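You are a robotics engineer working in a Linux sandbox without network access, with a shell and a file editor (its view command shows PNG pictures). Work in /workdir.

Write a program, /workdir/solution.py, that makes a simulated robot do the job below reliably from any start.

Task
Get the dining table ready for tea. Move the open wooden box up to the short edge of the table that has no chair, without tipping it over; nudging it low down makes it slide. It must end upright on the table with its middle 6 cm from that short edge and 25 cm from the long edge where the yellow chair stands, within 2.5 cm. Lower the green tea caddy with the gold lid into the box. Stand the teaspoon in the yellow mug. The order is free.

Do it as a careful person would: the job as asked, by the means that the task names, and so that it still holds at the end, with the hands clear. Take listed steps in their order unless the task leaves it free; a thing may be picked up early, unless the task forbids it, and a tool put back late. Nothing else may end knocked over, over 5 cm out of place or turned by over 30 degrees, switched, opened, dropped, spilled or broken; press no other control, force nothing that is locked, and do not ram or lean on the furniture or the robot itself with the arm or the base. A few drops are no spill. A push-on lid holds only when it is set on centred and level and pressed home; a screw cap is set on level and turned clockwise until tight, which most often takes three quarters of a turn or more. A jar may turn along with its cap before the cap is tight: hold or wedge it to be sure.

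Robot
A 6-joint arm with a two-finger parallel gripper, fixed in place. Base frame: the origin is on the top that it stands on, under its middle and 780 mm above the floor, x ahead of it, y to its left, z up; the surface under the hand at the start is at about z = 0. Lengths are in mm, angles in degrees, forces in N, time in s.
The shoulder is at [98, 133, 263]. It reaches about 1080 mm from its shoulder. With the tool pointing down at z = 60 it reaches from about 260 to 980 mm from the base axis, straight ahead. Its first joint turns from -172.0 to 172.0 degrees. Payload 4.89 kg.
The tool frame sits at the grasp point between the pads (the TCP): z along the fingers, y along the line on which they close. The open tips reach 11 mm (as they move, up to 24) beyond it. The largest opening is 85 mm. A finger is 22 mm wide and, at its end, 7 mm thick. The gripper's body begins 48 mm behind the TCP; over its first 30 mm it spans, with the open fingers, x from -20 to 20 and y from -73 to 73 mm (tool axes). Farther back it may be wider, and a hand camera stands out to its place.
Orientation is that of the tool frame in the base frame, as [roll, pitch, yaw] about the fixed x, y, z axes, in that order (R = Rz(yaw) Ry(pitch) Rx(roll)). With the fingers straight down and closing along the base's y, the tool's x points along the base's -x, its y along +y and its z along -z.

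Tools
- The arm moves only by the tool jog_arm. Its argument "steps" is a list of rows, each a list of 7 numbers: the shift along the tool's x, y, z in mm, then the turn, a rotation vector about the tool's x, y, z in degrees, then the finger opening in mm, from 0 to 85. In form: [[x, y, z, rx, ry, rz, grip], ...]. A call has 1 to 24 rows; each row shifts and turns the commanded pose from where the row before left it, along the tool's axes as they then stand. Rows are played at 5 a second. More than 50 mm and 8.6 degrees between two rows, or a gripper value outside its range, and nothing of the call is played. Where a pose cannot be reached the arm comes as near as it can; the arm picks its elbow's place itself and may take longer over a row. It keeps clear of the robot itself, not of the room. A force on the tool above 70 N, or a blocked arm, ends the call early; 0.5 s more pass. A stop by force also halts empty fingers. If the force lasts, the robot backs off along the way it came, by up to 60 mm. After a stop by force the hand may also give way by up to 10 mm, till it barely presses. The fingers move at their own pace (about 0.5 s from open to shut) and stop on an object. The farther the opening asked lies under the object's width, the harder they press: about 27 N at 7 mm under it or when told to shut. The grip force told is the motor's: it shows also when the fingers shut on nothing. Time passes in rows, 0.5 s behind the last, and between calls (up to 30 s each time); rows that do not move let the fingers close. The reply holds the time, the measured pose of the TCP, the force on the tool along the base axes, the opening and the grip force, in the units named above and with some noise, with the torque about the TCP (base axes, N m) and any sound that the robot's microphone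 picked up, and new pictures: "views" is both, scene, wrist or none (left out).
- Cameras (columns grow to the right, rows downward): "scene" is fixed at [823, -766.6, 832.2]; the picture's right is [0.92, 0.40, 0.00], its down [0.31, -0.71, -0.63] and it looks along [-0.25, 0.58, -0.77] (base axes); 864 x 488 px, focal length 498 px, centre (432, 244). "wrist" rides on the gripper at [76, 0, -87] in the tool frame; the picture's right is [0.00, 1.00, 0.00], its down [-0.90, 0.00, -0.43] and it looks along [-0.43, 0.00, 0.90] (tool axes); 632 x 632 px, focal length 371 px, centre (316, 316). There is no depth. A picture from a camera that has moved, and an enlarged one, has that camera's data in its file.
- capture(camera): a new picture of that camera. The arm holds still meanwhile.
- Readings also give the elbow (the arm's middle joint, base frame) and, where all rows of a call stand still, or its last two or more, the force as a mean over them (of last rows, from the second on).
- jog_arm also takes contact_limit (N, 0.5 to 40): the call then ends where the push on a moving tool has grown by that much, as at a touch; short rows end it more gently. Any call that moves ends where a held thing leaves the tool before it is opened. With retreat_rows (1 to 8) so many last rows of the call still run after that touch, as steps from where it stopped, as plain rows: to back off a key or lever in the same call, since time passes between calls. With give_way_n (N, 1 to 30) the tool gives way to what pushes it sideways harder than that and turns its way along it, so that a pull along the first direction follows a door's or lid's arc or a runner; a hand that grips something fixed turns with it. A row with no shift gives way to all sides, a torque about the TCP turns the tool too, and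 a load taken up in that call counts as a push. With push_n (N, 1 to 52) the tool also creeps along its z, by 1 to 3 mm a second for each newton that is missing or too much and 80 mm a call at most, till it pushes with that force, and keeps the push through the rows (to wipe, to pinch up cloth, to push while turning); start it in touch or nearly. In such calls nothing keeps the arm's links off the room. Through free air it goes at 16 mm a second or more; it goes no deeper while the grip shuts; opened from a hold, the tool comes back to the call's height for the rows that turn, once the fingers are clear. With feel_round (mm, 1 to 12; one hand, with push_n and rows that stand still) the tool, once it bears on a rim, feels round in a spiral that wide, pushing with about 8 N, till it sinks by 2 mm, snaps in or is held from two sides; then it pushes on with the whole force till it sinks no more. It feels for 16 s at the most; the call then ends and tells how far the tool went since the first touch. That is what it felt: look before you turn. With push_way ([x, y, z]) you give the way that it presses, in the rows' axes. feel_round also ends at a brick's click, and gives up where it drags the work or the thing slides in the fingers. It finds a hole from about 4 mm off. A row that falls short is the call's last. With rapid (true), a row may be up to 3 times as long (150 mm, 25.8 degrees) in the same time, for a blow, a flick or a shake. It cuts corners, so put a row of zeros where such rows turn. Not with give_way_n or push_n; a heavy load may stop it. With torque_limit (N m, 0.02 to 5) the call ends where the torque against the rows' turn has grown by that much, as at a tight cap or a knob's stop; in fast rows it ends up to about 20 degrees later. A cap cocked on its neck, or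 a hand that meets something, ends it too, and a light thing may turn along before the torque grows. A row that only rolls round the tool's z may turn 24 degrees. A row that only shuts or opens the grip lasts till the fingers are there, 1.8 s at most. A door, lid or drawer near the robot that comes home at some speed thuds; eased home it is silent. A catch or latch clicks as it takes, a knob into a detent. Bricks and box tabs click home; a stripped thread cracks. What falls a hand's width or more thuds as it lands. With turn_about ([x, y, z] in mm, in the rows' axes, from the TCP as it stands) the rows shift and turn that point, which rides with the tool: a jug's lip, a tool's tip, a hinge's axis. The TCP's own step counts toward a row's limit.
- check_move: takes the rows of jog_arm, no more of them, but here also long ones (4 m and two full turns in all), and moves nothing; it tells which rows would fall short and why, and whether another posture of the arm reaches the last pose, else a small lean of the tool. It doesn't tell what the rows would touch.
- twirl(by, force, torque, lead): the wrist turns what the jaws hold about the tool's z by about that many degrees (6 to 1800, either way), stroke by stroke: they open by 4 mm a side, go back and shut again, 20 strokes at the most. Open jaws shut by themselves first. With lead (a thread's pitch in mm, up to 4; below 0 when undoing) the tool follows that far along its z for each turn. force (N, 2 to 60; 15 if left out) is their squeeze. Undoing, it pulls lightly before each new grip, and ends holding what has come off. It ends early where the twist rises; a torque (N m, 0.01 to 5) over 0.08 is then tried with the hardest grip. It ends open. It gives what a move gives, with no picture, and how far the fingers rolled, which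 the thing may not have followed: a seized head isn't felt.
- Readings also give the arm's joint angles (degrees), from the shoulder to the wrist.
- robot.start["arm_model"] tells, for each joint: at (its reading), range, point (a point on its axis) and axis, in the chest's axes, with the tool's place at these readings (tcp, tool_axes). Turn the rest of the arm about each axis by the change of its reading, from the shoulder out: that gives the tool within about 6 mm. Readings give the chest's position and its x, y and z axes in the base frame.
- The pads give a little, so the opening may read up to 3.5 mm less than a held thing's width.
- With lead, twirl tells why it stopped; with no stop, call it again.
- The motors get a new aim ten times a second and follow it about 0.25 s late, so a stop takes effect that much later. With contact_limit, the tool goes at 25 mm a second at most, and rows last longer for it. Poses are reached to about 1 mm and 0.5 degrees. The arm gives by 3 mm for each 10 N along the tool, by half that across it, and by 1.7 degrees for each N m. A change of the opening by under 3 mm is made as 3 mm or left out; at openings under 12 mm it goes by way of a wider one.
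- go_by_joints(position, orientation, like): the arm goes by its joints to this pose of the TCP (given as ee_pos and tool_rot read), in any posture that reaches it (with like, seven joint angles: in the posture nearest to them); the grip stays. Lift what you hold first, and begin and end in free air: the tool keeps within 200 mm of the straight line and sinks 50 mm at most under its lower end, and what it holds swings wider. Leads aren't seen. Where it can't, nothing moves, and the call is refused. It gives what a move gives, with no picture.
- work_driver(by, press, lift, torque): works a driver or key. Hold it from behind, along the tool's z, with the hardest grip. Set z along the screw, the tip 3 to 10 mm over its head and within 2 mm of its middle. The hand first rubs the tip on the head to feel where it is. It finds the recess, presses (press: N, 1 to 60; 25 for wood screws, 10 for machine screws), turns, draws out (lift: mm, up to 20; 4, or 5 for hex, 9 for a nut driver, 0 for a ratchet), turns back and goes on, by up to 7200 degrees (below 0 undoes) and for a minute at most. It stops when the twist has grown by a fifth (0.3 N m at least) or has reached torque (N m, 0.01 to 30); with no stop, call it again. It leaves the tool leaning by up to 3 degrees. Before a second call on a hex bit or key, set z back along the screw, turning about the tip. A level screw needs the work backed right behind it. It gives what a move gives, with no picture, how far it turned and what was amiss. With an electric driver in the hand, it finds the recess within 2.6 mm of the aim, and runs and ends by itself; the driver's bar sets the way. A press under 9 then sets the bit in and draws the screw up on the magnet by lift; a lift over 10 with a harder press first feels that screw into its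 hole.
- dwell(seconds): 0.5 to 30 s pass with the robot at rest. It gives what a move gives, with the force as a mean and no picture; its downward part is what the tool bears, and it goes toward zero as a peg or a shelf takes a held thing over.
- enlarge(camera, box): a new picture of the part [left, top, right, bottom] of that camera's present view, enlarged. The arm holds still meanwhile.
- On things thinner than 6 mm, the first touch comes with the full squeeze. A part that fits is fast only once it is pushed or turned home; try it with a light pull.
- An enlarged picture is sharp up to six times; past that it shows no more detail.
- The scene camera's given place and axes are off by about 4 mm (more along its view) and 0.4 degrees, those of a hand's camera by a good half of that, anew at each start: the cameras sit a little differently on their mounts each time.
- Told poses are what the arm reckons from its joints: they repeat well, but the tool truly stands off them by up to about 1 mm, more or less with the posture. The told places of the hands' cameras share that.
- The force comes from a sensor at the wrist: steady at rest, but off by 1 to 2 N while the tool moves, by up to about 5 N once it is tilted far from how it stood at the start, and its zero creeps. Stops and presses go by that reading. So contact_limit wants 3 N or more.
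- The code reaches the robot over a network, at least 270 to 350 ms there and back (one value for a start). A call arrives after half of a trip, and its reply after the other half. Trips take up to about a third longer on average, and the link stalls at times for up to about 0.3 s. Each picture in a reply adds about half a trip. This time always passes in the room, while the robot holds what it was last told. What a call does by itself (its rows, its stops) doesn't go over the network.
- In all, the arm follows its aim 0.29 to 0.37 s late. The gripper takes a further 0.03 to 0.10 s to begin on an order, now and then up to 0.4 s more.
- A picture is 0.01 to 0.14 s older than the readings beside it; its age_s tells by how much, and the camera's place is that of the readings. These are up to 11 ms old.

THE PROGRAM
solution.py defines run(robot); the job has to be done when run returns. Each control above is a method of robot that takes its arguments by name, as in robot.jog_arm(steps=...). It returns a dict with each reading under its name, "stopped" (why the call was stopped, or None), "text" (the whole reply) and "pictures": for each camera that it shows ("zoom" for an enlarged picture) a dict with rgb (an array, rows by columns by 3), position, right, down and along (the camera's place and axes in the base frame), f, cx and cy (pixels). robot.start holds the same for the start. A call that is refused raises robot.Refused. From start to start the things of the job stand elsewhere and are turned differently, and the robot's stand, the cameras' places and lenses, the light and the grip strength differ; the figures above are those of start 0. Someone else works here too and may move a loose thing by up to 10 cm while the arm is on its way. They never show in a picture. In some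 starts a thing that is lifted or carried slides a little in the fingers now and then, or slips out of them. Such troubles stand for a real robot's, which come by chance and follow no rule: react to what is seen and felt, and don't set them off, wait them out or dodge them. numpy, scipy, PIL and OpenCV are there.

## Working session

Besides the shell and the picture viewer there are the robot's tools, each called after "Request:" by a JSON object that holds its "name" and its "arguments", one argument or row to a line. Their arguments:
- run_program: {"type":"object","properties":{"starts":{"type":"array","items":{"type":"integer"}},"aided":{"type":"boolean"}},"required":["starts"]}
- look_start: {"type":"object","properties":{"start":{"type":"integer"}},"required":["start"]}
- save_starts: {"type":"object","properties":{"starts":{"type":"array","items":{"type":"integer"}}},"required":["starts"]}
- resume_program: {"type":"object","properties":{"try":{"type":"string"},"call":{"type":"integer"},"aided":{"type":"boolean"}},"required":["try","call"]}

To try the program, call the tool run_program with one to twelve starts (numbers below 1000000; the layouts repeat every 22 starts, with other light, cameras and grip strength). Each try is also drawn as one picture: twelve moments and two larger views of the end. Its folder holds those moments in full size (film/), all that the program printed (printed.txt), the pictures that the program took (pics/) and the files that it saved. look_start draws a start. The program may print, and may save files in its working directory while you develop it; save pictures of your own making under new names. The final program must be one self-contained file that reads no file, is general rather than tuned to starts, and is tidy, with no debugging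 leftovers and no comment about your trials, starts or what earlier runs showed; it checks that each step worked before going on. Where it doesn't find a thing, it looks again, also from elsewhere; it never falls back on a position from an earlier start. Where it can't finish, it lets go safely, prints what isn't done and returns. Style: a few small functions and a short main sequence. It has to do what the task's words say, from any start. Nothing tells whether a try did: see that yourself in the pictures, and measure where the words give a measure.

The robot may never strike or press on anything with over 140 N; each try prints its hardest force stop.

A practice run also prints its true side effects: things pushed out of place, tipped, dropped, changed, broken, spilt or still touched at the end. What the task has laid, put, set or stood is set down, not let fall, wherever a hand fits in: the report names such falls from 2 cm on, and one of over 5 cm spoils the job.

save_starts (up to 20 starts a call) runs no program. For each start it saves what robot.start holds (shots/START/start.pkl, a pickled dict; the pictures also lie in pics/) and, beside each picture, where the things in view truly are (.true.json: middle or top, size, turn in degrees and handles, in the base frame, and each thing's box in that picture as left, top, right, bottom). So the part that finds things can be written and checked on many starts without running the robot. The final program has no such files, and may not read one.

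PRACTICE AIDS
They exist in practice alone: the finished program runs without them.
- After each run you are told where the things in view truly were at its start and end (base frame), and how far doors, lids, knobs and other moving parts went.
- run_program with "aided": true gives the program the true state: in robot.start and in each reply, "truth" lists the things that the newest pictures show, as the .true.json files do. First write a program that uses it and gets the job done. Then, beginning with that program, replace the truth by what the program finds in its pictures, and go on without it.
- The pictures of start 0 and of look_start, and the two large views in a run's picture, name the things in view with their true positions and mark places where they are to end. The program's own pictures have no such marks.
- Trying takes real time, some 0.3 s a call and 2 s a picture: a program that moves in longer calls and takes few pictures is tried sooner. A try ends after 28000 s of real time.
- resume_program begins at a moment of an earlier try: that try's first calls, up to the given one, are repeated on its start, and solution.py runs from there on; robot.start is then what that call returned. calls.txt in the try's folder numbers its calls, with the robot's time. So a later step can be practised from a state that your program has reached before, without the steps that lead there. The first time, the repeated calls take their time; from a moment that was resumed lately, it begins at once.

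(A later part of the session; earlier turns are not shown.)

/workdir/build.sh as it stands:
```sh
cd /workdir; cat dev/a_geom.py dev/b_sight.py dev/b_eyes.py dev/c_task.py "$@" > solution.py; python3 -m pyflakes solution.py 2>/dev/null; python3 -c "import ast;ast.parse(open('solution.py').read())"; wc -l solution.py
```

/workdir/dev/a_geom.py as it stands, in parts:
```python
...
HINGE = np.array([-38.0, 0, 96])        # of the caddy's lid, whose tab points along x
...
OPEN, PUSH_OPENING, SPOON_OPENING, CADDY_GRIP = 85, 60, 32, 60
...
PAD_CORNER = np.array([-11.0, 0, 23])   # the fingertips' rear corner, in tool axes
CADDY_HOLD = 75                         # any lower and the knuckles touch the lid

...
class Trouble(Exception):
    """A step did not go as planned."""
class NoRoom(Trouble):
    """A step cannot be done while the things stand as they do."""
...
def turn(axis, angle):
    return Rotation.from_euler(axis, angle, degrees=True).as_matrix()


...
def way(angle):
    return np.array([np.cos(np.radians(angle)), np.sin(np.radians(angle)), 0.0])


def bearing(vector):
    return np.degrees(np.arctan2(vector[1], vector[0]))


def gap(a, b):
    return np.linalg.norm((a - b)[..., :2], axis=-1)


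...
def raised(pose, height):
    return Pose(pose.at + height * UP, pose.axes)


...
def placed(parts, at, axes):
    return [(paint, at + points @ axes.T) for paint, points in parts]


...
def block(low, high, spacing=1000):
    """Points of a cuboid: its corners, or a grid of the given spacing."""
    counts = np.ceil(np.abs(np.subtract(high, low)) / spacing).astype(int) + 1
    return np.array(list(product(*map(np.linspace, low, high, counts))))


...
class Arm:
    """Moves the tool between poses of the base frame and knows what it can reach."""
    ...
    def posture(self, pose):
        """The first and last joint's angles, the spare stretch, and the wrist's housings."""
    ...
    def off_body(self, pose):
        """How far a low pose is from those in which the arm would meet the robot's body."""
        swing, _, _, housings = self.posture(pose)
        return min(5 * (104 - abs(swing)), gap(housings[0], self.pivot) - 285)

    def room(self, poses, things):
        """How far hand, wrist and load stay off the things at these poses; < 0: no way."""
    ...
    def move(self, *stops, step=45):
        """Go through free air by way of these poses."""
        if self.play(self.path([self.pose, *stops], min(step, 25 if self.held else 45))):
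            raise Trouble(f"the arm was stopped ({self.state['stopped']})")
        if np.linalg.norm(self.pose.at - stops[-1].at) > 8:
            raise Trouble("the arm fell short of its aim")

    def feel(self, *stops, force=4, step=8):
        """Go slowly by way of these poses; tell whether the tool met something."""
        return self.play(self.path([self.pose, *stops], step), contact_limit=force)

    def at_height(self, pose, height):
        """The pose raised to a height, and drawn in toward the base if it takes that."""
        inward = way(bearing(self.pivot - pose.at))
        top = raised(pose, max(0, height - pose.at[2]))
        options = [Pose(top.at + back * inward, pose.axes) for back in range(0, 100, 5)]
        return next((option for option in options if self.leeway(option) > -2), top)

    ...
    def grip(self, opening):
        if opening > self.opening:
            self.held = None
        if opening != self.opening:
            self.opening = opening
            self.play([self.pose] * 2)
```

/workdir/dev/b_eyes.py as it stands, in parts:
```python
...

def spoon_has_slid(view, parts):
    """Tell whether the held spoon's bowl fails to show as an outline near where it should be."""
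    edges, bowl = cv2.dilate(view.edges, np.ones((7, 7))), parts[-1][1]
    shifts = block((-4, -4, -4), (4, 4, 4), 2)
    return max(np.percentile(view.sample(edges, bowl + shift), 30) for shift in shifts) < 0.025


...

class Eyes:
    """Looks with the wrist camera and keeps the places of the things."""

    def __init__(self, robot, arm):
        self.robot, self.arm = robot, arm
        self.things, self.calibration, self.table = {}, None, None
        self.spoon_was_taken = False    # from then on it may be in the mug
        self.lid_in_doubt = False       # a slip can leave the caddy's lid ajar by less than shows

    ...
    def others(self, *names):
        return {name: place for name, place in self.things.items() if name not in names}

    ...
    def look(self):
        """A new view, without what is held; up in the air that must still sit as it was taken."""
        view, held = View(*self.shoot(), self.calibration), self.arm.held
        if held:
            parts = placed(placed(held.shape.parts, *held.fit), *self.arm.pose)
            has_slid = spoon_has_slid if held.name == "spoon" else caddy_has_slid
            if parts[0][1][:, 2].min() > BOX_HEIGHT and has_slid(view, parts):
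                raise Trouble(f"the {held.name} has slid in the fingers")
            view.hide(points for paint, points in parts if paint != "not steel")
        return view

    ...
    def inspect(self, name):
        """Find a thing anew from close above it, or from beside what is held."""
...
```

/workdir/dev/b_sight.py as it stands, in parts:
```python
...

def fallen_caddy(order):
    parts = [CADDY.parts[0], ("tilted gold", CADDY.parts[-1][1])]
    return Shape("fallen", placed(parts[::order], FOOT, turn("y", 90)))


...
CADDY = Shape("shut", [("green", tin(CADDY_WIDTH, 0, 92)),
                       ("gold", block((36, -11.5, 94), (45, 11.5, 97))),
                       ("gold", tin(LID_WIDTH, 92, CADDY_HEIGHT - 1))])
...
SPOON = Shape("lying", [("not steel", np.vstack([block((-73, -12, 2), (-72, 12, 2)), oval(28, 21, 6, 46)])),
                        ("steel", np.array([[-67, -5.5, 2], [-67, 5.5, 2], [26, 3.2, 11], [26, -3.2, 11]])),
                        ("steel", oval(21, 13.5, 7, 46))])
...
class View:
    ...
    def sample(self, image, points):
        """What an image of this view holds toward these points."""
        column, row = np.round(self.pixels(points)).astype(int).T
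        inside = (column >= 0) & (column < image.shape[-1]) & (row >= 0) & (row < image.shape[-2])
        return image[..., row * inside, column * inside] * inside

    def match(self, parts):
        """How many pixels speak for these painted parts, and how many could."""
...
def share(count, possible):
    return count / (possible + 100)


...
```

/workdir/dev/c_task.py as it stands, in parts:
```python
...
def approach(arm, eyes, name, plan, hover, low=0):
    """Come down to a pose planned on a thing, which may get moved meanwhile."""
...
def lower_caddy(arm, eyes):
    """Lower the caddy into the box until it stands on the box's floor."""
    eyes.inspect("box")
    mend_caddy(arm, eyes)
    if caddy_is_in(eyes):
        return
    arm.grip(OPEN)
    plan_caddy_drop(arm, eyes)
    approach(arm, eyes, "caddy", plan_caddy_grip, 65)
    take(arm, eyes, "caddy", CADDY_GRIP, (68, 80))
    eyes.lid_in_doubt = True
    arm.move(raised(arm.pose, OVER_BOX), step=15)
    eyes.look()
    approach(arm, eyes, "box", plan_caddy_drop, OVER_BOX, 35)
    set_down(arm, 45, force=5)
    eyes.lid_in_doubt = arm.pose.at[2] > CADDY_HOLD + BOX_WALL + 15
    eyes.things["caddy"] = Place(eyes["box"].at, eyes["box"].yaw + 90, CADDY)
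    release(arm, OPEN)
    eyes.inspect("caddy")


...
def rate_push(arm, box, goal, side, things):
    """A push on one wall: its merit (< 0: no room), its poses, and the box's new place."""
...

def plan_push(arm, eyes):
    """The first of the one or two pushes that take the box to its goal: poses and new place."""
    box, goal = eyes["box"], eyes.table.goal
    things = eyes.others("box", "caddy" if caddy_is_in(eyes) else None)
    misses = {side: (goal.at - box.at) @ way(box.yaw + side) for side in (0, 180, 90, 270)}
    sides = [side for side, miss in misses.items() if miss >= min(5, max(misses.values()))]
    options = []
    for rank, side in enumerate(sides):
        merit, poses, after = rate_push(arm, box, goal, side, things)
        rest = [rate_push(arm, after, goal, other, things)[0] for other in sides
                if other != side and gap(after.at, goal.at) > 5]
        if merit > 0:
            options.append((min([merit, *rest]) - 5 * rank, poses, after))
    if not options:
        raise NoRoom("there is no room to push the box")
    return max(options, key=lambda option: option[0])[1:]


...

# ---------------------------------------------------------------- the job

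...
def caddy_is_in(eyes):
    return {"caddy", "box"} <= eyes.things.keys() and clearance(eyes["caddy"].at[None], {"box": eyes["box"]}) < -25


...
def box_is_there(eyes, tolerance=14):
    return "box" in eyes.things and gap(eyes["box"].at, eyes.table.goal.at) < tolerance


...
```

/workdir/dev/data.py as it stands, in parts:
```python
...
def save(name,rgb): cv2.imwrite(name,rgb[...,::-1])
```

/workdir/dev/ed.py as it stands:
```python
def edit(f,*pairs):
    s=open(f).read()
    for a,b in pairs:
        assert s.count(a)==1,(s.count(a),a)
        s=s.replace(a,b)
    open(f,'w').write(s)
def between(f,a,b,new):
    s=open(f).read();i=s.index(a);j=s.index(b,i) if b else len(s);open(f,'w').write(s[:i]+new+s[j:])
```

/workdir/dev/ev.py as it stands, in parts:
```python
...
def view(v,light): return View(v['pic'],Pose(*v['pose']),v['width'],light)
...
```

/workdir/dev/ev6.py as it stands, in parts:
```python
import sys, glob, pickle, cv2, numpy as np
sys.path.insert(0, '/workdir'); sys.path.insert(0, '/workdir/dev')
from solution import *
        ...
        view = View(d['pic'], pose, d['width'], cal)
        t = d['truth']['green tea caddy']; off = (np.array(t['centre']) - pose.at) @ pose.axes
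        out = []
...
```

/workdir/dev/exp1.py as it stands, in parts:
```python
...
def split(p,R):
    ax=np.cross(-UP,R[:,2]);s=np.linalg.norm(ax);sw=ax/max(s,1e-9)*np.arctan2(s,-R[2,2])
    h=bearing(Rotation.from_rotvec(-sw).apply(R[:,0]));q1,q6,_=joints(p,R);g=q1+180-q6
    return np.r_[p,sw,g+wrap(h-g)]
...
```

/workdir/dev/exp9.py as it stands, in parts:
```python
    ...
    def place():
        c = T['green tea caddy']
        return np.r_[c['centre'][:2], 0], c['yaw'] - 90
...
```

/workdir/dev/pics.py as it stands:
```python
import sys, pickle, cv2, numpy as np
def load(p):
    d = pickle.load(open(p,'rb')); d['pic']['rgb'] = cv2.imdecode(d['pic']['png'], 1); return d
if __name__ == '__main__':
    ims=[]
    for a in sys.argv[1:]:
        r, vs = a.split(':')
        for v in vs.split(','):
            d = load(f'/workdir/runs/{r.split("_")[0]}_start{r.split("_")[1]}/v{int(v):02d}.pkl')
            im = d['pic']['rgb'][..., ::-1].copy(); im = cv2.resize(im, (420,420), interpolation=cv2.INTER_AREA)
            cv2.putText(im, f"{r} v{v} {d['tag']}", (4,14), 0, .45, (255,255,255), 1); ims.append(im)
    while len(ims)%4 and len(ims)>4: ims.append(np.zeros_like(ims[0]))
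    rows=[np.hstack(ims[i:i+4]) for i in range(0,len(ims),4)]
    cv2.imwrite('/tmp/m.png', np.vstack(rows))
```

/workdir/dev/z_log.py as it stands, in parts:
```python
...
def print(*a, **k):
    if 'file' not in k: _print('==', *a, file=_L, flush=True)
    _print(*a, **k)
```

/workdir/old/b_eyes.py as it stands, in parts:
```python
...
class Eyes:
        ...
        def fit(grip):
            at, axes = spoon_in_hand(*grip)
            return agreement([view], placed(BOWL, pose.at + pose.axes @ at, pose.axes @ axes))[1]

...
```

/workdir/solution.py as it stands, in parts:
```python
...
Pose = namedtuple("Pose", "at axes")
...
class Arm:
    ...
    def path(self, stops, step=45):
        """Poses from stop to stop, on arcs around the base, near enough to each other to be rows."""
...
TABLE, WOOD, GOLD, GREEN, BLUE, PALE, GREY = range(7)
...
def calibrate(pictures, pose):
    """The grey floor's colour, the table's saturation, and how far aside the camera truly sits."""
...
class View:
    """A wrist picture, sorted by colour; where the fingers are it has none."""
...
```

```bash
cd /workdir && cat > dev/ev7.py <<'E'
import sys, glob, pickle, cv2, numpy as np
sys.path.insert(0, '/workdir'); sys.path.insert(0, '/workdir/dev')
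from solution import *
from pics import load
for run in sorted(glob.glob('/workdir/runs/' + sys.argv[1])):
    files = sorted(glob.glob(run + '/v*.pkl'), key=lambda f: int(f.split('/v')[-1][:-4]))
    if len(files) < 6: continue
    first = [load(f) for f in files[:5]]
    if 'pose' not in first[0]: continue
    cal = calibrate([d['pic'] for d in first], Pose(*first[-1]['pose']))
    n = 0; prev = None; out = []
    def area(f):
        d = load(f); v = View(d['pic'], Pose(*d['pose']), d['width'], cal)
        return v.colours[GREEN][100:420, 120:512].sum()
    for f in files[5:]:
        d = pickle.load(open(f, 'rb'))
        if not d.get('held') or d['held'][0] != 'caddy' or d['held'][1] != 'shut': prev = f; ref = None; continue
        n += 1
        if n > 8: break
        if ref is None: ref = area(prev); out.append(f'| ref {ref:.0f} tab{round(d["held"][2][1][0,0]):+d}')
        t = d['truth']['green tea caddy']
        out.append(f"{area(f) / ref:.2f}" + (f"(t{t['tilt']})" if t['tilt'] > 2 else ''))
    print(run[-11:].replace('start', ''), *out)
E
python3 dev/ev7.py '0[23][1689]_*' 2>&1 | cut -c1-170; python3 dev/pics.py 031_69:18,19,20,21 026_42:41,42,43,44
```

```text
021_19 | ref 18519 tab-1 0.96 0.89 0.82
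021_20 | ref 8550 tab+1 0.99 0.94 0.91
/021_7 | ref 9230 tab+1 0.86 0.98 0.81
/021_9 | ref 8191 tab+1 1.00 0.94 0.74
026_40 | ref 15639 tab-1 1.02 1.05 0.98
026_41 | ref 16429 tab-1 0.95 0.93 0.84
026_42 | ref 7537 tab+1 1.73(t26) | ref 7354 tab+1 1.00 1.12 0.65(t4) 0.64(t4) 0.47(t5)
026_43 | ref 9227 tab+1 0.99 0.92 0.79
026_44 | ref 6898 tab+1 0.97 1.04 0.89
026_45 | ref 13961 tab-1 1.02 1.28 1.19
026_46 | ref 8394 tab+1 0.00(t40) | ref 20284 tab+1 0.48 0.43 0.39
026_47 | ref 16871 tab-1 0.98 1.15 1.05
026_48 | ref 7010 tab+1 0.99 1.07 0.89
026_49 | ref 20858 tab-1 0.98 0.85 0.80
026_51 | ref 11145 tab+1 0.98 0.86 0.71
028_50 | ref 7975 tab+1 1.00 0.94 0.74
028_52 | ref 8439 tab+1 0.97 0.85 0.70
028_53 | ref 10069 tab+1 0.96 0.90 0.73
028_54 | ref 18924 tab-1 1.00 0.87 0.80 0.95 0.89 0.81
028_55 | ref 23275 tab-1 1.01 0.82 0.77
028_56 | ref 18868 tab-1 1.00 0.97 0.90
028_57 | ref 8002 tab+1 0.96 0.97 0.88
028_58 | ref 8357 tab+1 1.01 0.84 0.63
028_59 | ref 17146 tab-1 0.99 | ref 6987 tab+1 0.00(t37) | ref 6610 tab+1 1.00 1.02 0.83
028_60 | ref 7798 tab+1 0.97 1.18 0.97
028_61 | ref 9025 tab+1 0.96 0.92 0.76
028_62 | ref 18015 tab-1 0.99 1.04 0.95
029_50 | ref 7897 tab+1 1.00 0.94 0.79
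029_59 | ref 17151 tab-1 1.01 0.89 0.82
029_63 | ref 16850 tab-1 1.02 1.00 0.91
029_64 | ref 7792 tab+1 1.01 0.95 0.68
029_65 | ref 8119 tab+1 1.03 0.65(t3) 0.56(t3)
029_66 | ref 6421 tab+1 1.04 1.24 1.13
029_67 | ref 7326 tab+1 0.96 0.97 0.89
029_68 | ref 7511 tab+1 0.99 0.92 0.81
029_69 | ref 4093 tab-1 1.60 4.62 4.37
029_70 | ref 5450 tab+1 1.06
029_71 | ref 22027 tab-1 0.99 0.88 0.81
029_72 | ref 6999 tab+1 0.98 | ref 6807 tab+1 0.98 1.03 0.84
031_59 | ref 16821 tab-1 1.03 1.70(t14) 1.85(t15) 1.99(t19) 2.09(t19) 2.04(t19) 2.32(t25) | ref 6740 tab+1 1.00
031_65 | ref 8277 tab+1 1.05 0.61(t3) 0.54(t4)
031_69 | ref 2684 tab-1 1.99 7.05 6.73
031_70 | ref 5540 tab+1 1.06 1.24 1.11 1.39 1.25 1.12
031_72 | ref 7299 tab+1 0.95 0.97 0.79
031_73 | ref 9382 tab+1 0.93 0.83 0.69
031_74 | ref 8822 tab+1 0.94 0.15(t29) 0.16(t26) 0.12(t27) 0.12(t27) 0.10(t27) 0.12(t23) | ref 7057 tab+1 0.16(t37)
031_75 | ref 9043 tab+1 0.94 0.92 0.85
```

View /tmp/m.png

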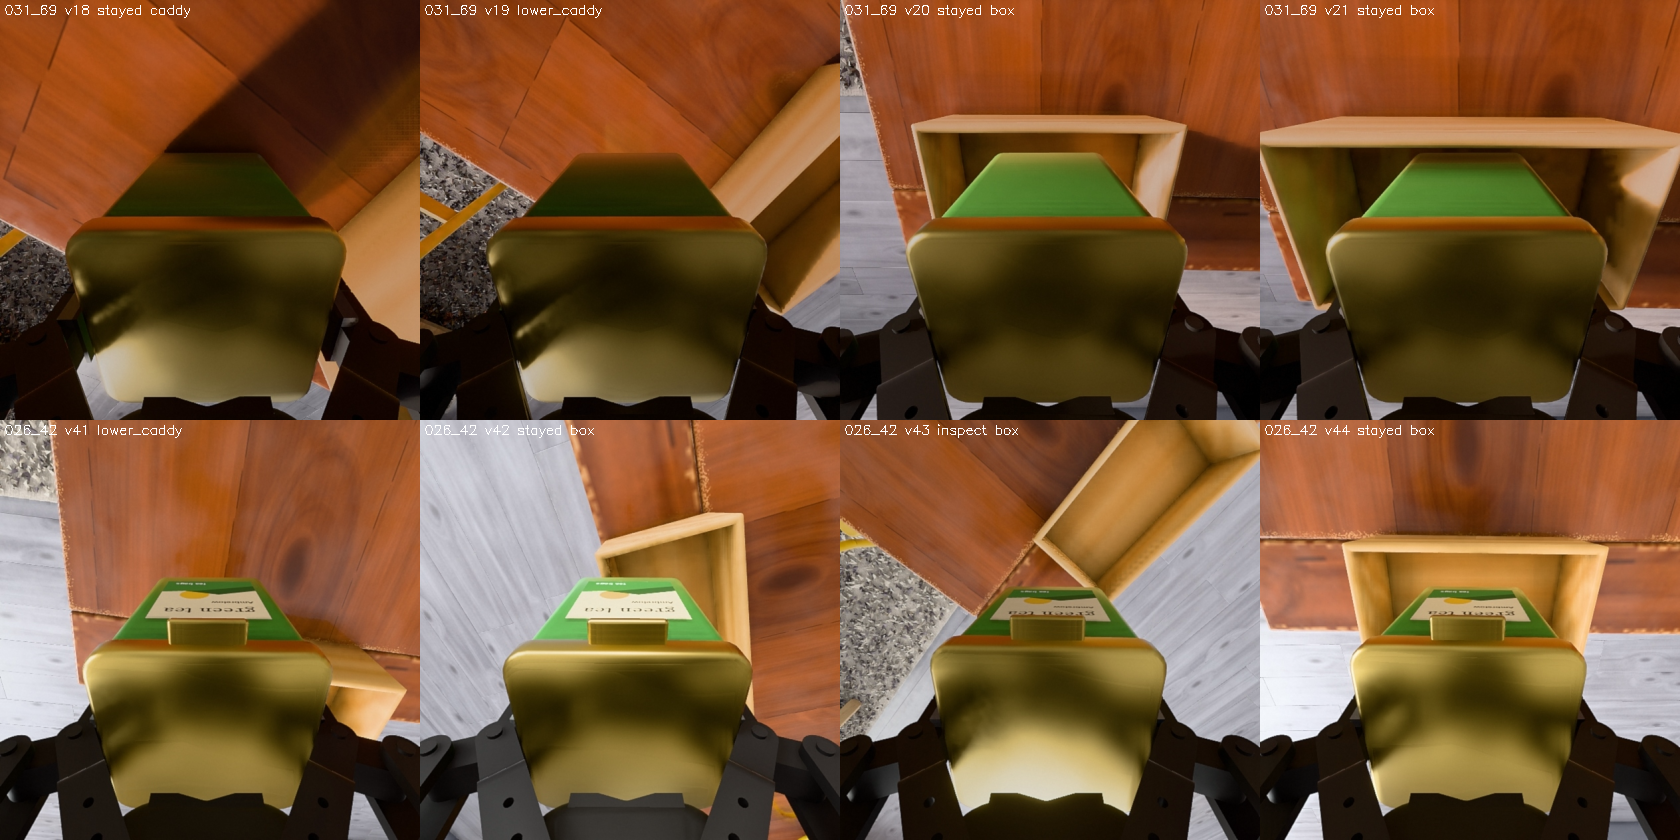

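```bash
cd /workdir && awk '$2>730 && $2<770' runs/031_start74/calls.txt | tr '\n' ';'; echo; awk '$2>850 && $2<878' runs/031_start74/calls.txt | tr '\n' ';'; cat > solution.py <<'E'
def run(robot):
    print(robot.start['text'])
E
```

```text
305 733.3 s jog_arm;306 733.8 s capture;307 735.6 s jog_arm;308 737.5 s jog_arm;309 742.9 s jog_arm;310 747.9 s jog_arm;311 753.1 s jog_arm;312 758.9 s jog_arm;313 760.4 s jog_arm;314 761.9 s jog_arm;315 763.8 s jog_arm;316 767.8 s jog_arm;317 768.1 s capture;
348 852.0 s jog_arm;349 852.4 s capture;350 854.3 s jog_arm;351 856.2 s jog_arm;352 861.5 s jog_arm;353 864.3 s jog_arm;354 865.9 s jog_arm;355 868.4 s jog_arm;356 874.2 s jog_arm;357 876.4 s jog_arm;358 876.7 s capture;
```

Request:
{"name": "resume_program", "arguments": {
  "try": "031_start74",
  "call": 311,
  "aided": true
}}

```text
start 74: the program ran to its end; ended at 753 s after 0 calls; force stops 0; side effects: green tea caddy is still touched; picture: runs/034_start74/film.png
truly, at the start (base frame, mm): wooden tea box middle [651.0, -325.0, 43.0], turned -45.0 degrees; green tea caddy middle [382.0, -376.0, 48.0], turned -102.0 degrees; teaspoon middle [963.0, -139.0, 6.0], turned -41.0 degrees; yellow mug middle [812.0, -62.0, 46.0], turned -45.0 degrees; green tea caddy lid middle [381.0, -376.0, 100.0], turned to -0.0 degrees (shut 0.0, open 110.0)
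truly, at the end (base frame, mm): wooden tea box middle [575.0, -547.0, 43.0], turned -47.0 degrees; green tea caddy middle [562.0, -241.0, 157.0], turned -138.0 degrees; teaspoon middle [818.0, -51.0, 65.0], turned 80.0 degrees; yellow mug middle [812.0, -62.0, 46.0], turned -45.0 degrees; green tea caddy lid middle [589.0, -195.0, 158.0], turned to -0.0 degrees (shut 0.0, open 110.0)
truly, parts that move: green tea caddy lid turns from 0 (shut) to 110 (open) degrees: -0 at the start, -0 to 39.5 on the way, -0 at the end
clock: 753.1
ee_pos: [567.9, -230.4, 183.6]
tool_rot: [179.2, 34.9, 58.7]
contact_force: [-0.1, -0.9, -2.3]
mean force: [-0.29, -0.74, -2.32]
wrist_torque: [0.0, 0.03, 0.01]
grip_width: 72.2
finger_force: 20.9
joint angles: [-24.0, 24.8, 0.0, 106.7, 127.4, 124.7, 98.2]
elbow: [226.0, -65.9, 648.9]
joints allow a turn about the tool's z of: [70.0, -270.0]
chest position: [0.0, -0.1, 262.9]
chest axes: [[1.0, 0.0, 0.0], [0.0, 1.0, 0.0], [0.0, 0.0, 1.0]]
```

Request:
{"name": "resume_program", "arguments": {
  "try": "031_start74",
  "call": 310,
  "aided": true
}}

```text
start 74: the program ran to its end; ended at 748 s after 0 calls; force stops 0; side effects: green tea caddy is still touched; picture: runs/035_start74/film.png
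truly, at the start (base frame, mm): wooden tea box middle [651.0, -325.0, 43.0], turned -45.0 degrees; green tea caddy middle [382.0, -376.0, 48.0], turned -102.0 degrees; teaspoon middle [963.0, -139.0, 6.0], turned -41.0 degrees; yellow mug middle [812.0, -62.0, 46.0], turned -45.0 degrees; green tea caddy lid middle [381.0, -376.0, 100.0], turned to -0.0 degrees (shut 0.0, open 110.0)
truly, at the end (base frame, mm): wooden tea box middle [575.0, -547.0, 43.0], turned -47.0 degrees; green tea caddy middle [569.0, -230.0, 61.0], turned -180.0 degrees; teaspoon middle [818.0, -51.0, 65.0], turned 80.0 degrees; yellow mug middle [812.0, -62.0, 46.0], turned -45.0 degrees; green tea caddy lid middle [568.0, -229.0, 114.0], turned to -0.0 degrees (shut 0.0, open 110.0); coaster middle [262.0, 55.0, 4.0], turned -45.0 degrees
truly, parts that move: green tea caddy lid turns from 0 (shut) to 110 (open) degrees: -0 at the start, -0 to 39.5 on the way, -0 at the end
clock: 747.9
ee_pos: [542.2, -229.5, 71.8]
tool_rot: [179.5, -54.6, 0.4]
contact_force: [-0.2, -1.3, -2.3]
wrist_torque: [0.04, -0.22, 0.09]
grip_width: 72.2
finger_force: 20.1
joint angles: [-60.3, 49.1, 0.0, 140.2, 224.4, 45.1, 134.6]
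elbow: [225.1, -274.9, 541.0]
joints allow a turn about the tool's z of: [40.0, -310.0]
chest position: [0.0, -0.1, 262.9]
chest axes: [[1.0, 0.0, 0.0], [0.0, 1.0, 0.0], [0.0, 0.0, 1.0]]
```

```bash
cd /workdir && python3 - <<'E'
import pickle, numpy as np
d=pickle.load(open('shots/0/start.pkl','rb'))
for k,v in d['arm_model'].items(): print(k, np.round(v,2).tolist())
E
grep -h '!!' runs/0[23]*/log.txt | grep -v heard | cut -c1-230 | head -20
```

```text
at [-15.87, -0.87, 0.0, 105.84, 105.03, 89.99, -15.89]
range [[-170.0, 170.0], [-95.0, 112.0], [0.0, 0.0], [2.0, 164.0], [-66.0, 273.0], [-170.0, 170.0], [-175.0, 175.0]]
point [[60.0, 0.0, 0.0], [97.7, 132.7, 0.0], [97.7, 132.7, 0.0], [55.7, 8.5, 425.0], [420.0, -95.1, 323.8], [454.7, 27.1, 323.8], [551.0, -0.3, 223.9]]
axis [[0.0, 0.0, 1.0], [0.27, 0.96, 0.0], [0.0, 0.0, 0.0], [0.27, 0.96, 0.0], [-0.27, -0.96, 0.0], [-0.96, 0.27, -0.0], [0.0, -0.0, -1.0]]
   !! out of reach, approached as far as the arm can: row 16 (row 16: the arm would meet the robot's body; short by 4.0 mm and 4.0 degrees) [ 244. -409.   97.] [169.  49. 165.] [-109.   22.    0.  138.  139.   43. -109.] aim [ 238
   !! out of reach, approached as far as the arm can: row 4 (row 4: the arm would meet the robot's body; short by 4.0 mm and 0.0 degrees) [ 244. -409.  176.] [169.  49. 165.] [-109.    8.    0.  136.  123.   43. -109.] aim [ 383. 
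   !! out of reach, approached as far as the arm can: row 7 (row 7: the arm would meet the robot's body; short by 23.0 mm and 7.0 degrees) [ 393. -170.  152.] [178.  29. 167.] [-65.  -5.   0. 160. 172.  67. -49.] aim [ 387. -166. 
   !! out of reach, approached as far as the arm can: row 7 (row 7: the arm would meet the robot's body; short by 23.0 mm and 6.0 degrees) [ 392. -169.  151.] [178.  29. 167.] [-65.  -5.   0. 160. 172.  67. -49.] aim [ 387. -166. Traceback (most recent call last):
  File "<stdin>", line 3, in <module>
    return _wrapfunc(a, 'round', decimals=decimals, out=out)
    return _wrapit(obj, method, *args, **kwds)
    result = getattr(arr, method)(*args, **kwds)
numpy._core._exceptions._UFuncOutputCastingError: Cannot cast ufunc 'multiply' output from dtype('float64') to dtype('bool') with casting rule 'same_kind'
```

```bash
cd /workdir && ls runs/035_start74 runs/035_start74/film; python3 - <<'E'
from PIL import Image
im=Image.open('/workdir/runs/035_start74/film.png'); print(im.size)
w,h=im.size; im.crop((0,int(h*0.55),w,h)).save('/tmp/m.png')
E
```

```text
runs/035_start74:
calls.txt
film
film.png
printed.txt
solution.py

runs/035_start74/film:
00_0s.png
01_41s.png
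02_72s.png
03_103s.png
04_137s.png
05_174s.png
06_228s.png
07_285s.png
08_369s.png
09_482s.png
10_606s.png
11_748s.png
(1280, 1000)
```

View /tmp/m.png

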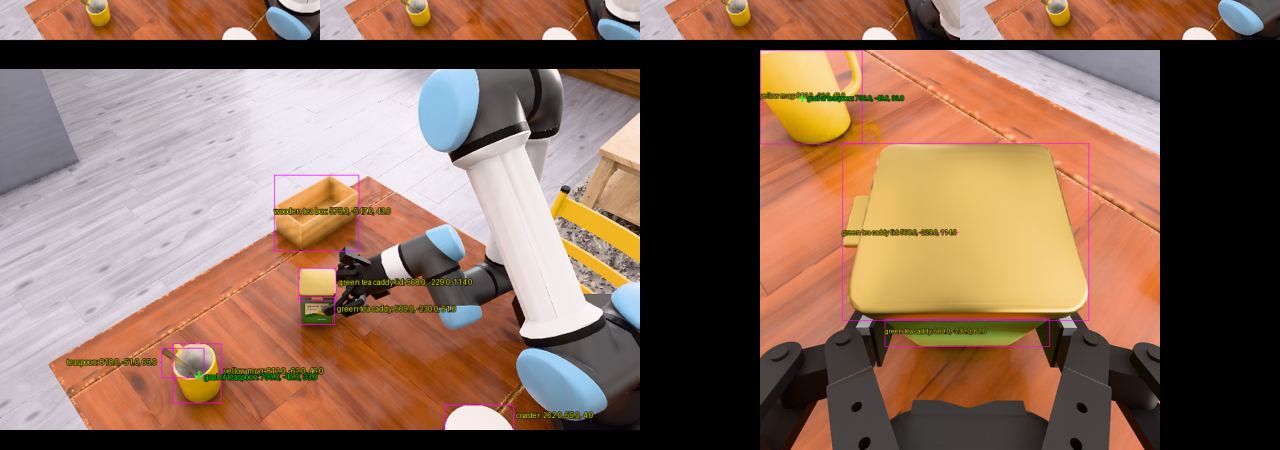

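```bash
cd /workdir && sh build.sh && python3 - <<'E'
import pickle, numpy as np
from solution import *
d=pickle.load(open('shots/0/start.pkl','rb')); m=d['arm_model']
def fk(q):
    P=[np.array(p)+d['chest position'] for p in m['point']]+[np.array(m['tcp'])+d['chest position']]; A=[np.array(a,float) for a in m['axis']]
    for i in range(7):
        if not A[i].any(): continue
        R=Rotation.from_rotvec(A[i]/np.linalg.norm(A[i])*np.radians(q[i]-m['at'][i])).as_matrix()
        for j in range(i+1,8): P[j]=P[i]+R@(P[j]-P[i])
        for j in range(i+1,7): A[j]=R@A[j]
    return np.round(P)
print(fk([-60.3, 49.1, 0.0, 140.2, 224.4, 45.1, 134.6]))
class R: start=d
arm=Arm(R); pose=Pose(np.array([542.2, -229.5, 71.8]),Rotation.from_euler('xyz',[179.5, -54.6, 0.4],degrees=True).as_matrix())
print(arm.posture(pose), arm.off_body(pose), arm.hand, arm.wrist)
E
```

```text
1081 solution.py
[[  60.   -0.  263.]
 [ 180.   68.  263.]
 [ 180.   68.  263.]
 [ 225. -276.  541.]
 [ 194. -221.  154.]
 [ 304. -158.  154.]
 [ 426. -229.  154.]
 [ 542. -230.   72.]]
(np.float64(-60.275919682618785), np.float64(134.47787325062134), np.float64(537.234431396757), array([[ 344.84567131, -228.76496847,  212.04535656],
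       [ 304.26524562, -157.6893345 ,  154.56776372],
       [ 243.4756212 , -192.39699307,  154.56776372],
       [ 182.68599679, -227.10465164,  154.56776372]])) 80.27349242968 242.11160930459567 100.01095126367198
```

```bash
cd /workdir && cat > /tmp/x.py <<'E'


def run(robot):
    print(robot.start['text'][:420])
    import pickle
    robot.start.setdefault('arm_model', pickle.loads(MODEL))
    arm = Arm(robot); arm.opening = 60
    for _ in range(5):
        r = arm.feel(raised(arm.pose, -9), step=3); s = arm.state
        print(r, s['clock'], s['ee_pos'], s['tool_rot'], s['contact_force'], s['joint angles'], [l for l in s['text'].splitlines() if l.split(':')[0] not in s])
        if r: break
E
python3 - <<'E' >> /tmp/x.py
import pickle
print('MODEL =', repr(pickle.dumps(pickle.load(open('/workdir/shots/0/start.pkl','rb'))['arm_model'])))
E
sh build.sh /tmp/x.py
```

```text
1093 solution.py
```

Request:
{"name": "resume_program", "arguments": {
  "try": "031_start74",
  "call": 309,
  "aided": true
}}

```text
start 74: the program ran to its end; ended at 753 s after 5 calls; force stops 0; side effects: green tea caddy is still touched; picture: runs/036_start74/film.png
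truly, at the start (base frame, mm): wooden tea box middle [651.0, -325.0, 43.0], turned -45.0 degrees; green tea caddy middle [382.0, -376.0, 48.0], turned -102.0 degrees; teaspoon middle [963.0, -139.0, 6.0], turned -41.0 degrees; yellow mug middle [812.0, -62.0, 46.0], turned -45.0 degrees; green tea caddy lid middle [381.0, -376.0, 100.0], turned to -0.0 degrees (shut 0.0, open 110.0)
truly, at the end (base frame, mm): wooden tea box middle [575.0, -547.0, 43.0], turned -47.0 degrees; green tea caddy middle [569.0, -231.0, 60.0], turned -180.0 degrees; teaspoon middle [818.0, -51.0, 65.0], turned 80.0 degrees; yellow mug middle [812.0, -62.0, 46.0], turned -45.0 degrees; green tea caddy lid middle [568.0, -230.0, 113.0], turned to -0.0 degrees (shut 0.0, open 110.0); coaster middle [262.0, 55.0, 4.0], turned -45.0 degrees
truly, parts that move: green tea caddy lid turns from 0 (shut) to 110 (open) degrees: -0 at the start, -0 to 39.5 on the way, -0 at the end
clock: 742.9
ee_pos: [541.6, -229.4, 96.2]
tool_rot: [179.5, -54.6, 0.3]
contact_force: [-0.7, -1.2, -2.5]
mean force: [-0.51, -1.19, -1.94]
wrist_torque: [0.03, -0.29, 0.06]
grip_width: 72.2
finger_force: 20.9
joint angles: [-60.3, 43.9, 0.0, 141.6, 220.6, 45.0, 134.5]
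elbow: [212.0, -252.9, 568.9]
joints allow a turn about the tool's z of: [40.0, -310.0]
chest position: [0.0, -0.1, 262.9]
chest axes: [[1.0, 0.0, 0.
False 744.9 [542.1, -229.4, 86.9] [179.5, -54.6, 0.4] [-0.8, -1.2, -2.4] [-60.3, 45.9, 0.0, 141.1, 222.1, 45.1, 134.5] []
False 746.9 [542.2, -229.3, 78.5] [179.5, -54.6, 0.4] [-1.0, -1.2, -2.2] [-60.3, 47.7, 0.0, 140.6, 223.5, 45.1, 134.6] []
False 748.8 [542.1, -230.1, 70.9] [179.5, -54.6, 0.4] [-1.1, -1.2, -2.0] [-60.3, 49.2, 0.0, 140.1, 224.4, 45.0, 134.5] []
False 750.7 [542.1, -230.1, 70.9] [179.5, -54.6, 0.4] [-0.7, -1.4, -2.3] [-60.3, 49.2, 0.0, 140.1, 224.4, 45.0, 134.5] []
False 752.6 [542.1, -230.1, 70.9] [179.5, -54.6, 0.4] [-0.8, -1.3, -2.1] [-60.3, 49.2, 0.0, 140.1, 224.4, 45.0, 134.5] []
```

View /workdir/runs/035_start74/film/11_748s.png

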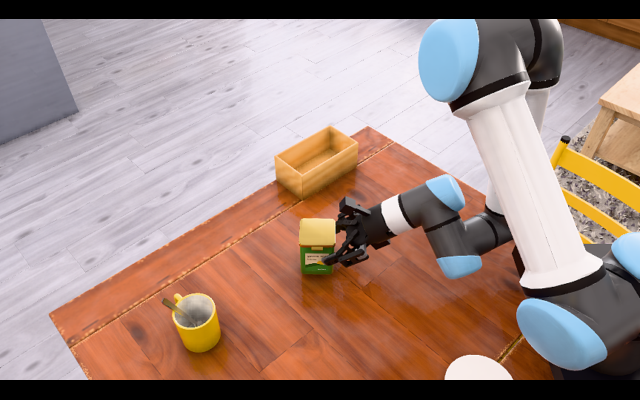

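```bash
cd /workdir && sed -n '146,260p' runs/031_start59/log.txt | grep -v survey | cut -c1-170
```

```text
    find box [ 545.6 -151.7] 44.8 upright 0.73
v63 stayed box<persist 465 [639 -60 144] 60.5
    stayed True [ 535.5 -156.1] 44.7 upright
    feel False left [-0.3 -0.6 -1.2] F[0.6, 0.3, 0.9] w60.5
v64 stayed box<persist 473 [627 -66  32] 60.5
    stayed True [ 535.8 -155.8] 44.8 upright
    feel False left [ 1.4 -0.1  0.7] F[0.7, 1.6, 0.1] w60.5
v65 inspect box<persist 490 [ 428 -324  260] 60.5 [box [408.0, -305.0, 43.0] y-46.0 t0] [caddy [412.0, -303.0, 54.0] y-136.0 t0] [lid [412.0, -303.0, 106.0] yNone tNone]
    find box [ 413.9 -306.4] 44.3 upright 0.7
v66 stayed box<persist 495 [ 506 -216  142] 60.5
    stayed True [ 403.8 -309.2] 43.4 upright
    feel False left [-0.6 -0.1 -0.7] F[0.0, -0.2, 0.9] w60.5
v67 stayed box<persist 509 [ 309 -398   32] 60.5
    stayed True [ 406.1 -306.9] 43.2 upright
== Trouble: the box needs another push than was planned.
    find box [ 414.5 -307.5] 44.6 upright 0.69
    find mug [842.5 -13.6] -46.9 upright 0.91
    find caddy [ 419.2 -306.5] 133.8 shut 0.84
    find spoon None None
v73 inspect mug<persist 549 [874 -13 262] 85.3
    find mug [840.  -11.5] -45.4 upright 0.93
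    floor_pattern 0.080
v74 inspect box<persist 554 [ 438 -326  261] 85.3
    find box [ 414.  -306.3] 44.1 upright 0.71
v75 stayed box<persist 561 [ 507 -216  143] 60.5
    stayed True [ 403.7 -309.9] 43.6 upright
    feel False left [ 1.3 -0.7 -0. ] F[-0.3, -0.3, 1.2] w60.5
v76 stayed box<persist 575 [ 311 -400   33] 60.5
    stayed True [ 406.8 -306.7] 43.9 upright
== Trouble: the box needs another push than was planned.
    find box [ 414.4 -307.6] 44.5 upright 0.7
    find mug [841.6 -13.7] -45.9 upright 0.92
    find caddy [ 419.5 -306.4] 134.8 shut 0.83
    find spoon None None
v82 inspect mug<persist 615 [872 -14 257] 85.3
    find mug [840.1 -11.4] -45.7 upright 0.94
    floor_pattern 0.082
v83 inspect box<persist 621 [ 437 -327  261] 85.3
    find box [ 414.4 -306.3] 44.2 upright 0.67
v84 stayed box<persist 628 [ 508 -217  142] 60.5
    stayed True [ 404.3 -309.6] 43.8 upright
    feel False left [-0.1 -0.  -1. ] F[-1.3, 0.6, 1.0] w60.5
v85 stayed box<persist 638 [ 346 -249   32] 60.5
    stayed True [ 404.3 -309.6] 43.8 upright
    feel False left [-0.5 -0.1 -0.4] F[-2.2, 1.4, 1.3] w60.5
v86 inspect box<persist 657 [ 632 -538  260] 60.5 [box [613.0, -516.0, 43.0] y-46.0 t0] [caddy [617.0, -513.0, 54.0] y-137.0 t0] [lid [616.0, -513.0, 106.0] yNone tNone]
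    find box [ 619.3 -517.6] 43.7 upright 0.73
v87 stayed box<persist 662 [ 712 -429  142] 60.5
    stayed True [ 610.4 -519.7] 42.5 upright
== Trouble: there is no room to push the box.
    find box [ 618.3 -518.1] 44.0 upright 0.78
    find mug [841.8 -13.7] -46.9 upright 0.92
    find caddy [ 629.7 -523.2] 133.2 shut 0.62
    find spoon None None
v93 inspect mug<persist 701 [872 -15 258] 85.3
    find mug [839.8 -11.7] -45.5 upright 0.92
    floor_pattern 0.071
v94 inspect mug<review 704 [870 -12 260] 85.3
    find mug [840.1 -11.6] -46.1 upright 0.91
    floor_pattern 0.069
v95 inspect caddy<review 709 [ 649 -543  261] 85.3
    find caddy [ 623.  -516.2] 133.4 shut 0.98
v96 inspect box<review 713 [ 641 -538  260] 85.3
    find box [ 619.5 -517.7] 43.5 upright 0.7
== The table is ready for tea.
```

```bash
cd /workdir && cat dev/ed.py && python3 - <<'E'
import sys; sys.path.insert(0,'dev')
from ed import *
edit('dev/a_geom.py',
 ("CADDY_HOLD = 75                         # any lower and the knuckles touch the lid",
  "CADDY_HOLD = 71                         # so deep that the fingertips get the body, not just the lid"),
 ('''        swing, _, _, housings = self.posture(pose)
        return min(5 * (104 - abs(swing)), gap(housings[0], self.pivot) - 285)
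''','''        swing, _, _, housings = self.posture(pose)
        radii = gap(housings, self.pivot)
        return min(5 * (104 - abs(swing)), radii[0] - 285, np.maximum(radii - 360, housings[:, 2] - 190).min())
'''))
edit('dev/b_sight.py',
 ('''def fallen_caddy(order):''','''def swung_caddy(angle):
    axes = turn("y", angle)
    return placed(CADDY.parts[:1], HINGE - axes @ HINGE, axes) + CADDY.parts[1:]


def fallen_caddy(order):'''))
between('dev/b_eyes.py' if 'def spoon_has_slid' in open('dev/b_eyes.py').read() else 'dev/b_sight.py', 'def spoon_has_slid', 'class Eyes', '''def spoon_has_slid(view, pose):
    """Tell whether the held spoon's bowl fails to show as an outline near where it should be."""
    edges, bowl = cv2.dilate(view.edges, np.ones((7, 7))), placed(SPOON.parts, *pose)[-1][1]
    shifts = block((-4, -4, -4), (4, 4, 4), 2)
    return max(np.percentile(view.sample(edges, bowl + shift), 30) for shift in shifts) < 0.025


def caddy_has_slid(view, pose):
    """Tell whether the held caddy does not show as it was taken, but lower or hanging by its lid."""
    here, lower = (view.match(placed(CADDY.parts, *raised(pose, -drop))) for drop in (0, 30))
    swung = max(view.match(placed(swung_caddy(angle), *pose))[0] for angle in (12, 30))
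    return share(*here) < max(share(*lower), 0.35) or swung > here[0] + 2500


''')
edit('dev/b_eyes.py',
 ('''            parts = placed(placed(held.shape.parts, *held.fit), *self.arm.pose)
''','''            at, axes = self.arm.pose
            pose = Pose(at + axes @ held.fit.at, axes @ held.fit.axes)
            parts = placed(held.shape.parts, *pose)
'''),
 ("has_slid(view, parts):\n                raise", "has_slid(view, pose):\n                raise"))
edit('dev/c_task.py',
 ('''    approach(arm, eyes, "caddy", plan_caddy_grip, 65)
''','''    arm.feel(approach(arm, eyes, "caddy", plan_caddy_grip, 70, 6), step=2)
'''))
between('dev/c_task.py', 'def plan_push', '# ---------------------------------------------------------------- the job', '''def bystanders(eyes):
    return eyes.others("box", "caddy" if caddy_is_in(eyes) else None)


def choose_side(arm, eyes):
    """The way of the first of the one or two pushes that take the box to its goal."""
    box, goal, things = eyes["box"], eyes.table.goal, bystanders(eyes)
    misses = {side: (goal.at - box.at) @ way(box.yaw + side) for side in (0, 180, 90, 270)}
    sides = [side for side, miss in misses.items() if miss >= min(5, max(misses.values()))]
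    options = []
    for rank, side in enumerate(sides):
        merit, _, after = rate_push(arm, box, goal, side, things)
        rest = [rate_push(arm, after, goal, other, things)[0] for other in sides
                if other != side and gap(after.at, goal.at) > 5]
        if merit > 0:
            options.append((min([merit, *rest]) - 5 * rank, box.yaw + side))
    if not options:
        raise NoRoom("there is no room to push the box")
    return max(options)[1]


def plan_push(arm, eyes, heading):
    """The poses of a push on the wall that faces away from a heading, and the box's new place."""
    box = eyes["box"]
    side = 90 * round((heading - box.yaw) / 90)
    merit, poses, after = rate_push(arm, box, eyes.table.goal, side, bystanders(eyes))
    if merit < -8:
        raise Trouble("there is no longer room for the push")
    return poses, after


def slide_box(arm, eyes):
    """Nudge the box low down, along and then toward the short edge."""
    for _ in range(6):
        eyes.inspect("box")
        if box_is_there(eyes, 6):
            return
        arm.grip(PUSH_OPENING)
        heading = choose_side(arm, eyes)
        approach(arm, eyes, "box", lambda arm, eyes: plan_push(arm, eyes, heading)[0][0], 110)
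        poses, after = plan_push(arm, eyes, heading)
        if arm.feel(*poses[1:], force=15, step=15):
            raise Trouble("the box met something")
        clear = Pose(arm.pose.at + 14 * way(bearing(arm.pose.axes[:, 0])), arm.pose.axes)
        arm.move(clear, arm.at_height(clear, clear.at[2] + 110), step=25)
        if caddy_is_in(eyes):
            eyes.things["caddy"] = eyes["caddy"]._replace(at=after.at)
        eyes.things["box"] = after


''')
E
sh build.sh; grep -n "has_slid" solution.py
```

```text
def edit(f,*pairs):
    s=open(f).read()
    for a,b in pairs:
        assert s.count(a)==1,(s.count(a),a)
        s=s.replace(a,b)
    open(f,'w').write(s)
def between(f,a,b,new):
    s=open(f).read();i=s.index(a);j=s.index(b,i) if b else len(s);open(f,'w').write(s[:i]+new+s[j:])
1102 solution.py
573:def spoon_has_slid(view, pose):
580:def caddy_has_slid(view, pose):
617:            has_slid = spoon_has_slid if held.name == "spoon" else caddy_has_slid
618:            if parts[0][1][:, 2].min() > BOX_HEIGHT and has_slid(view, pose):
```

```bash
cd /workdir && sed -i 's/if merit < -8:/if merit < -5:/' dev/c_task.py && sh build.sh dev/z_log.py
```

```text
1151 solution.py
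```

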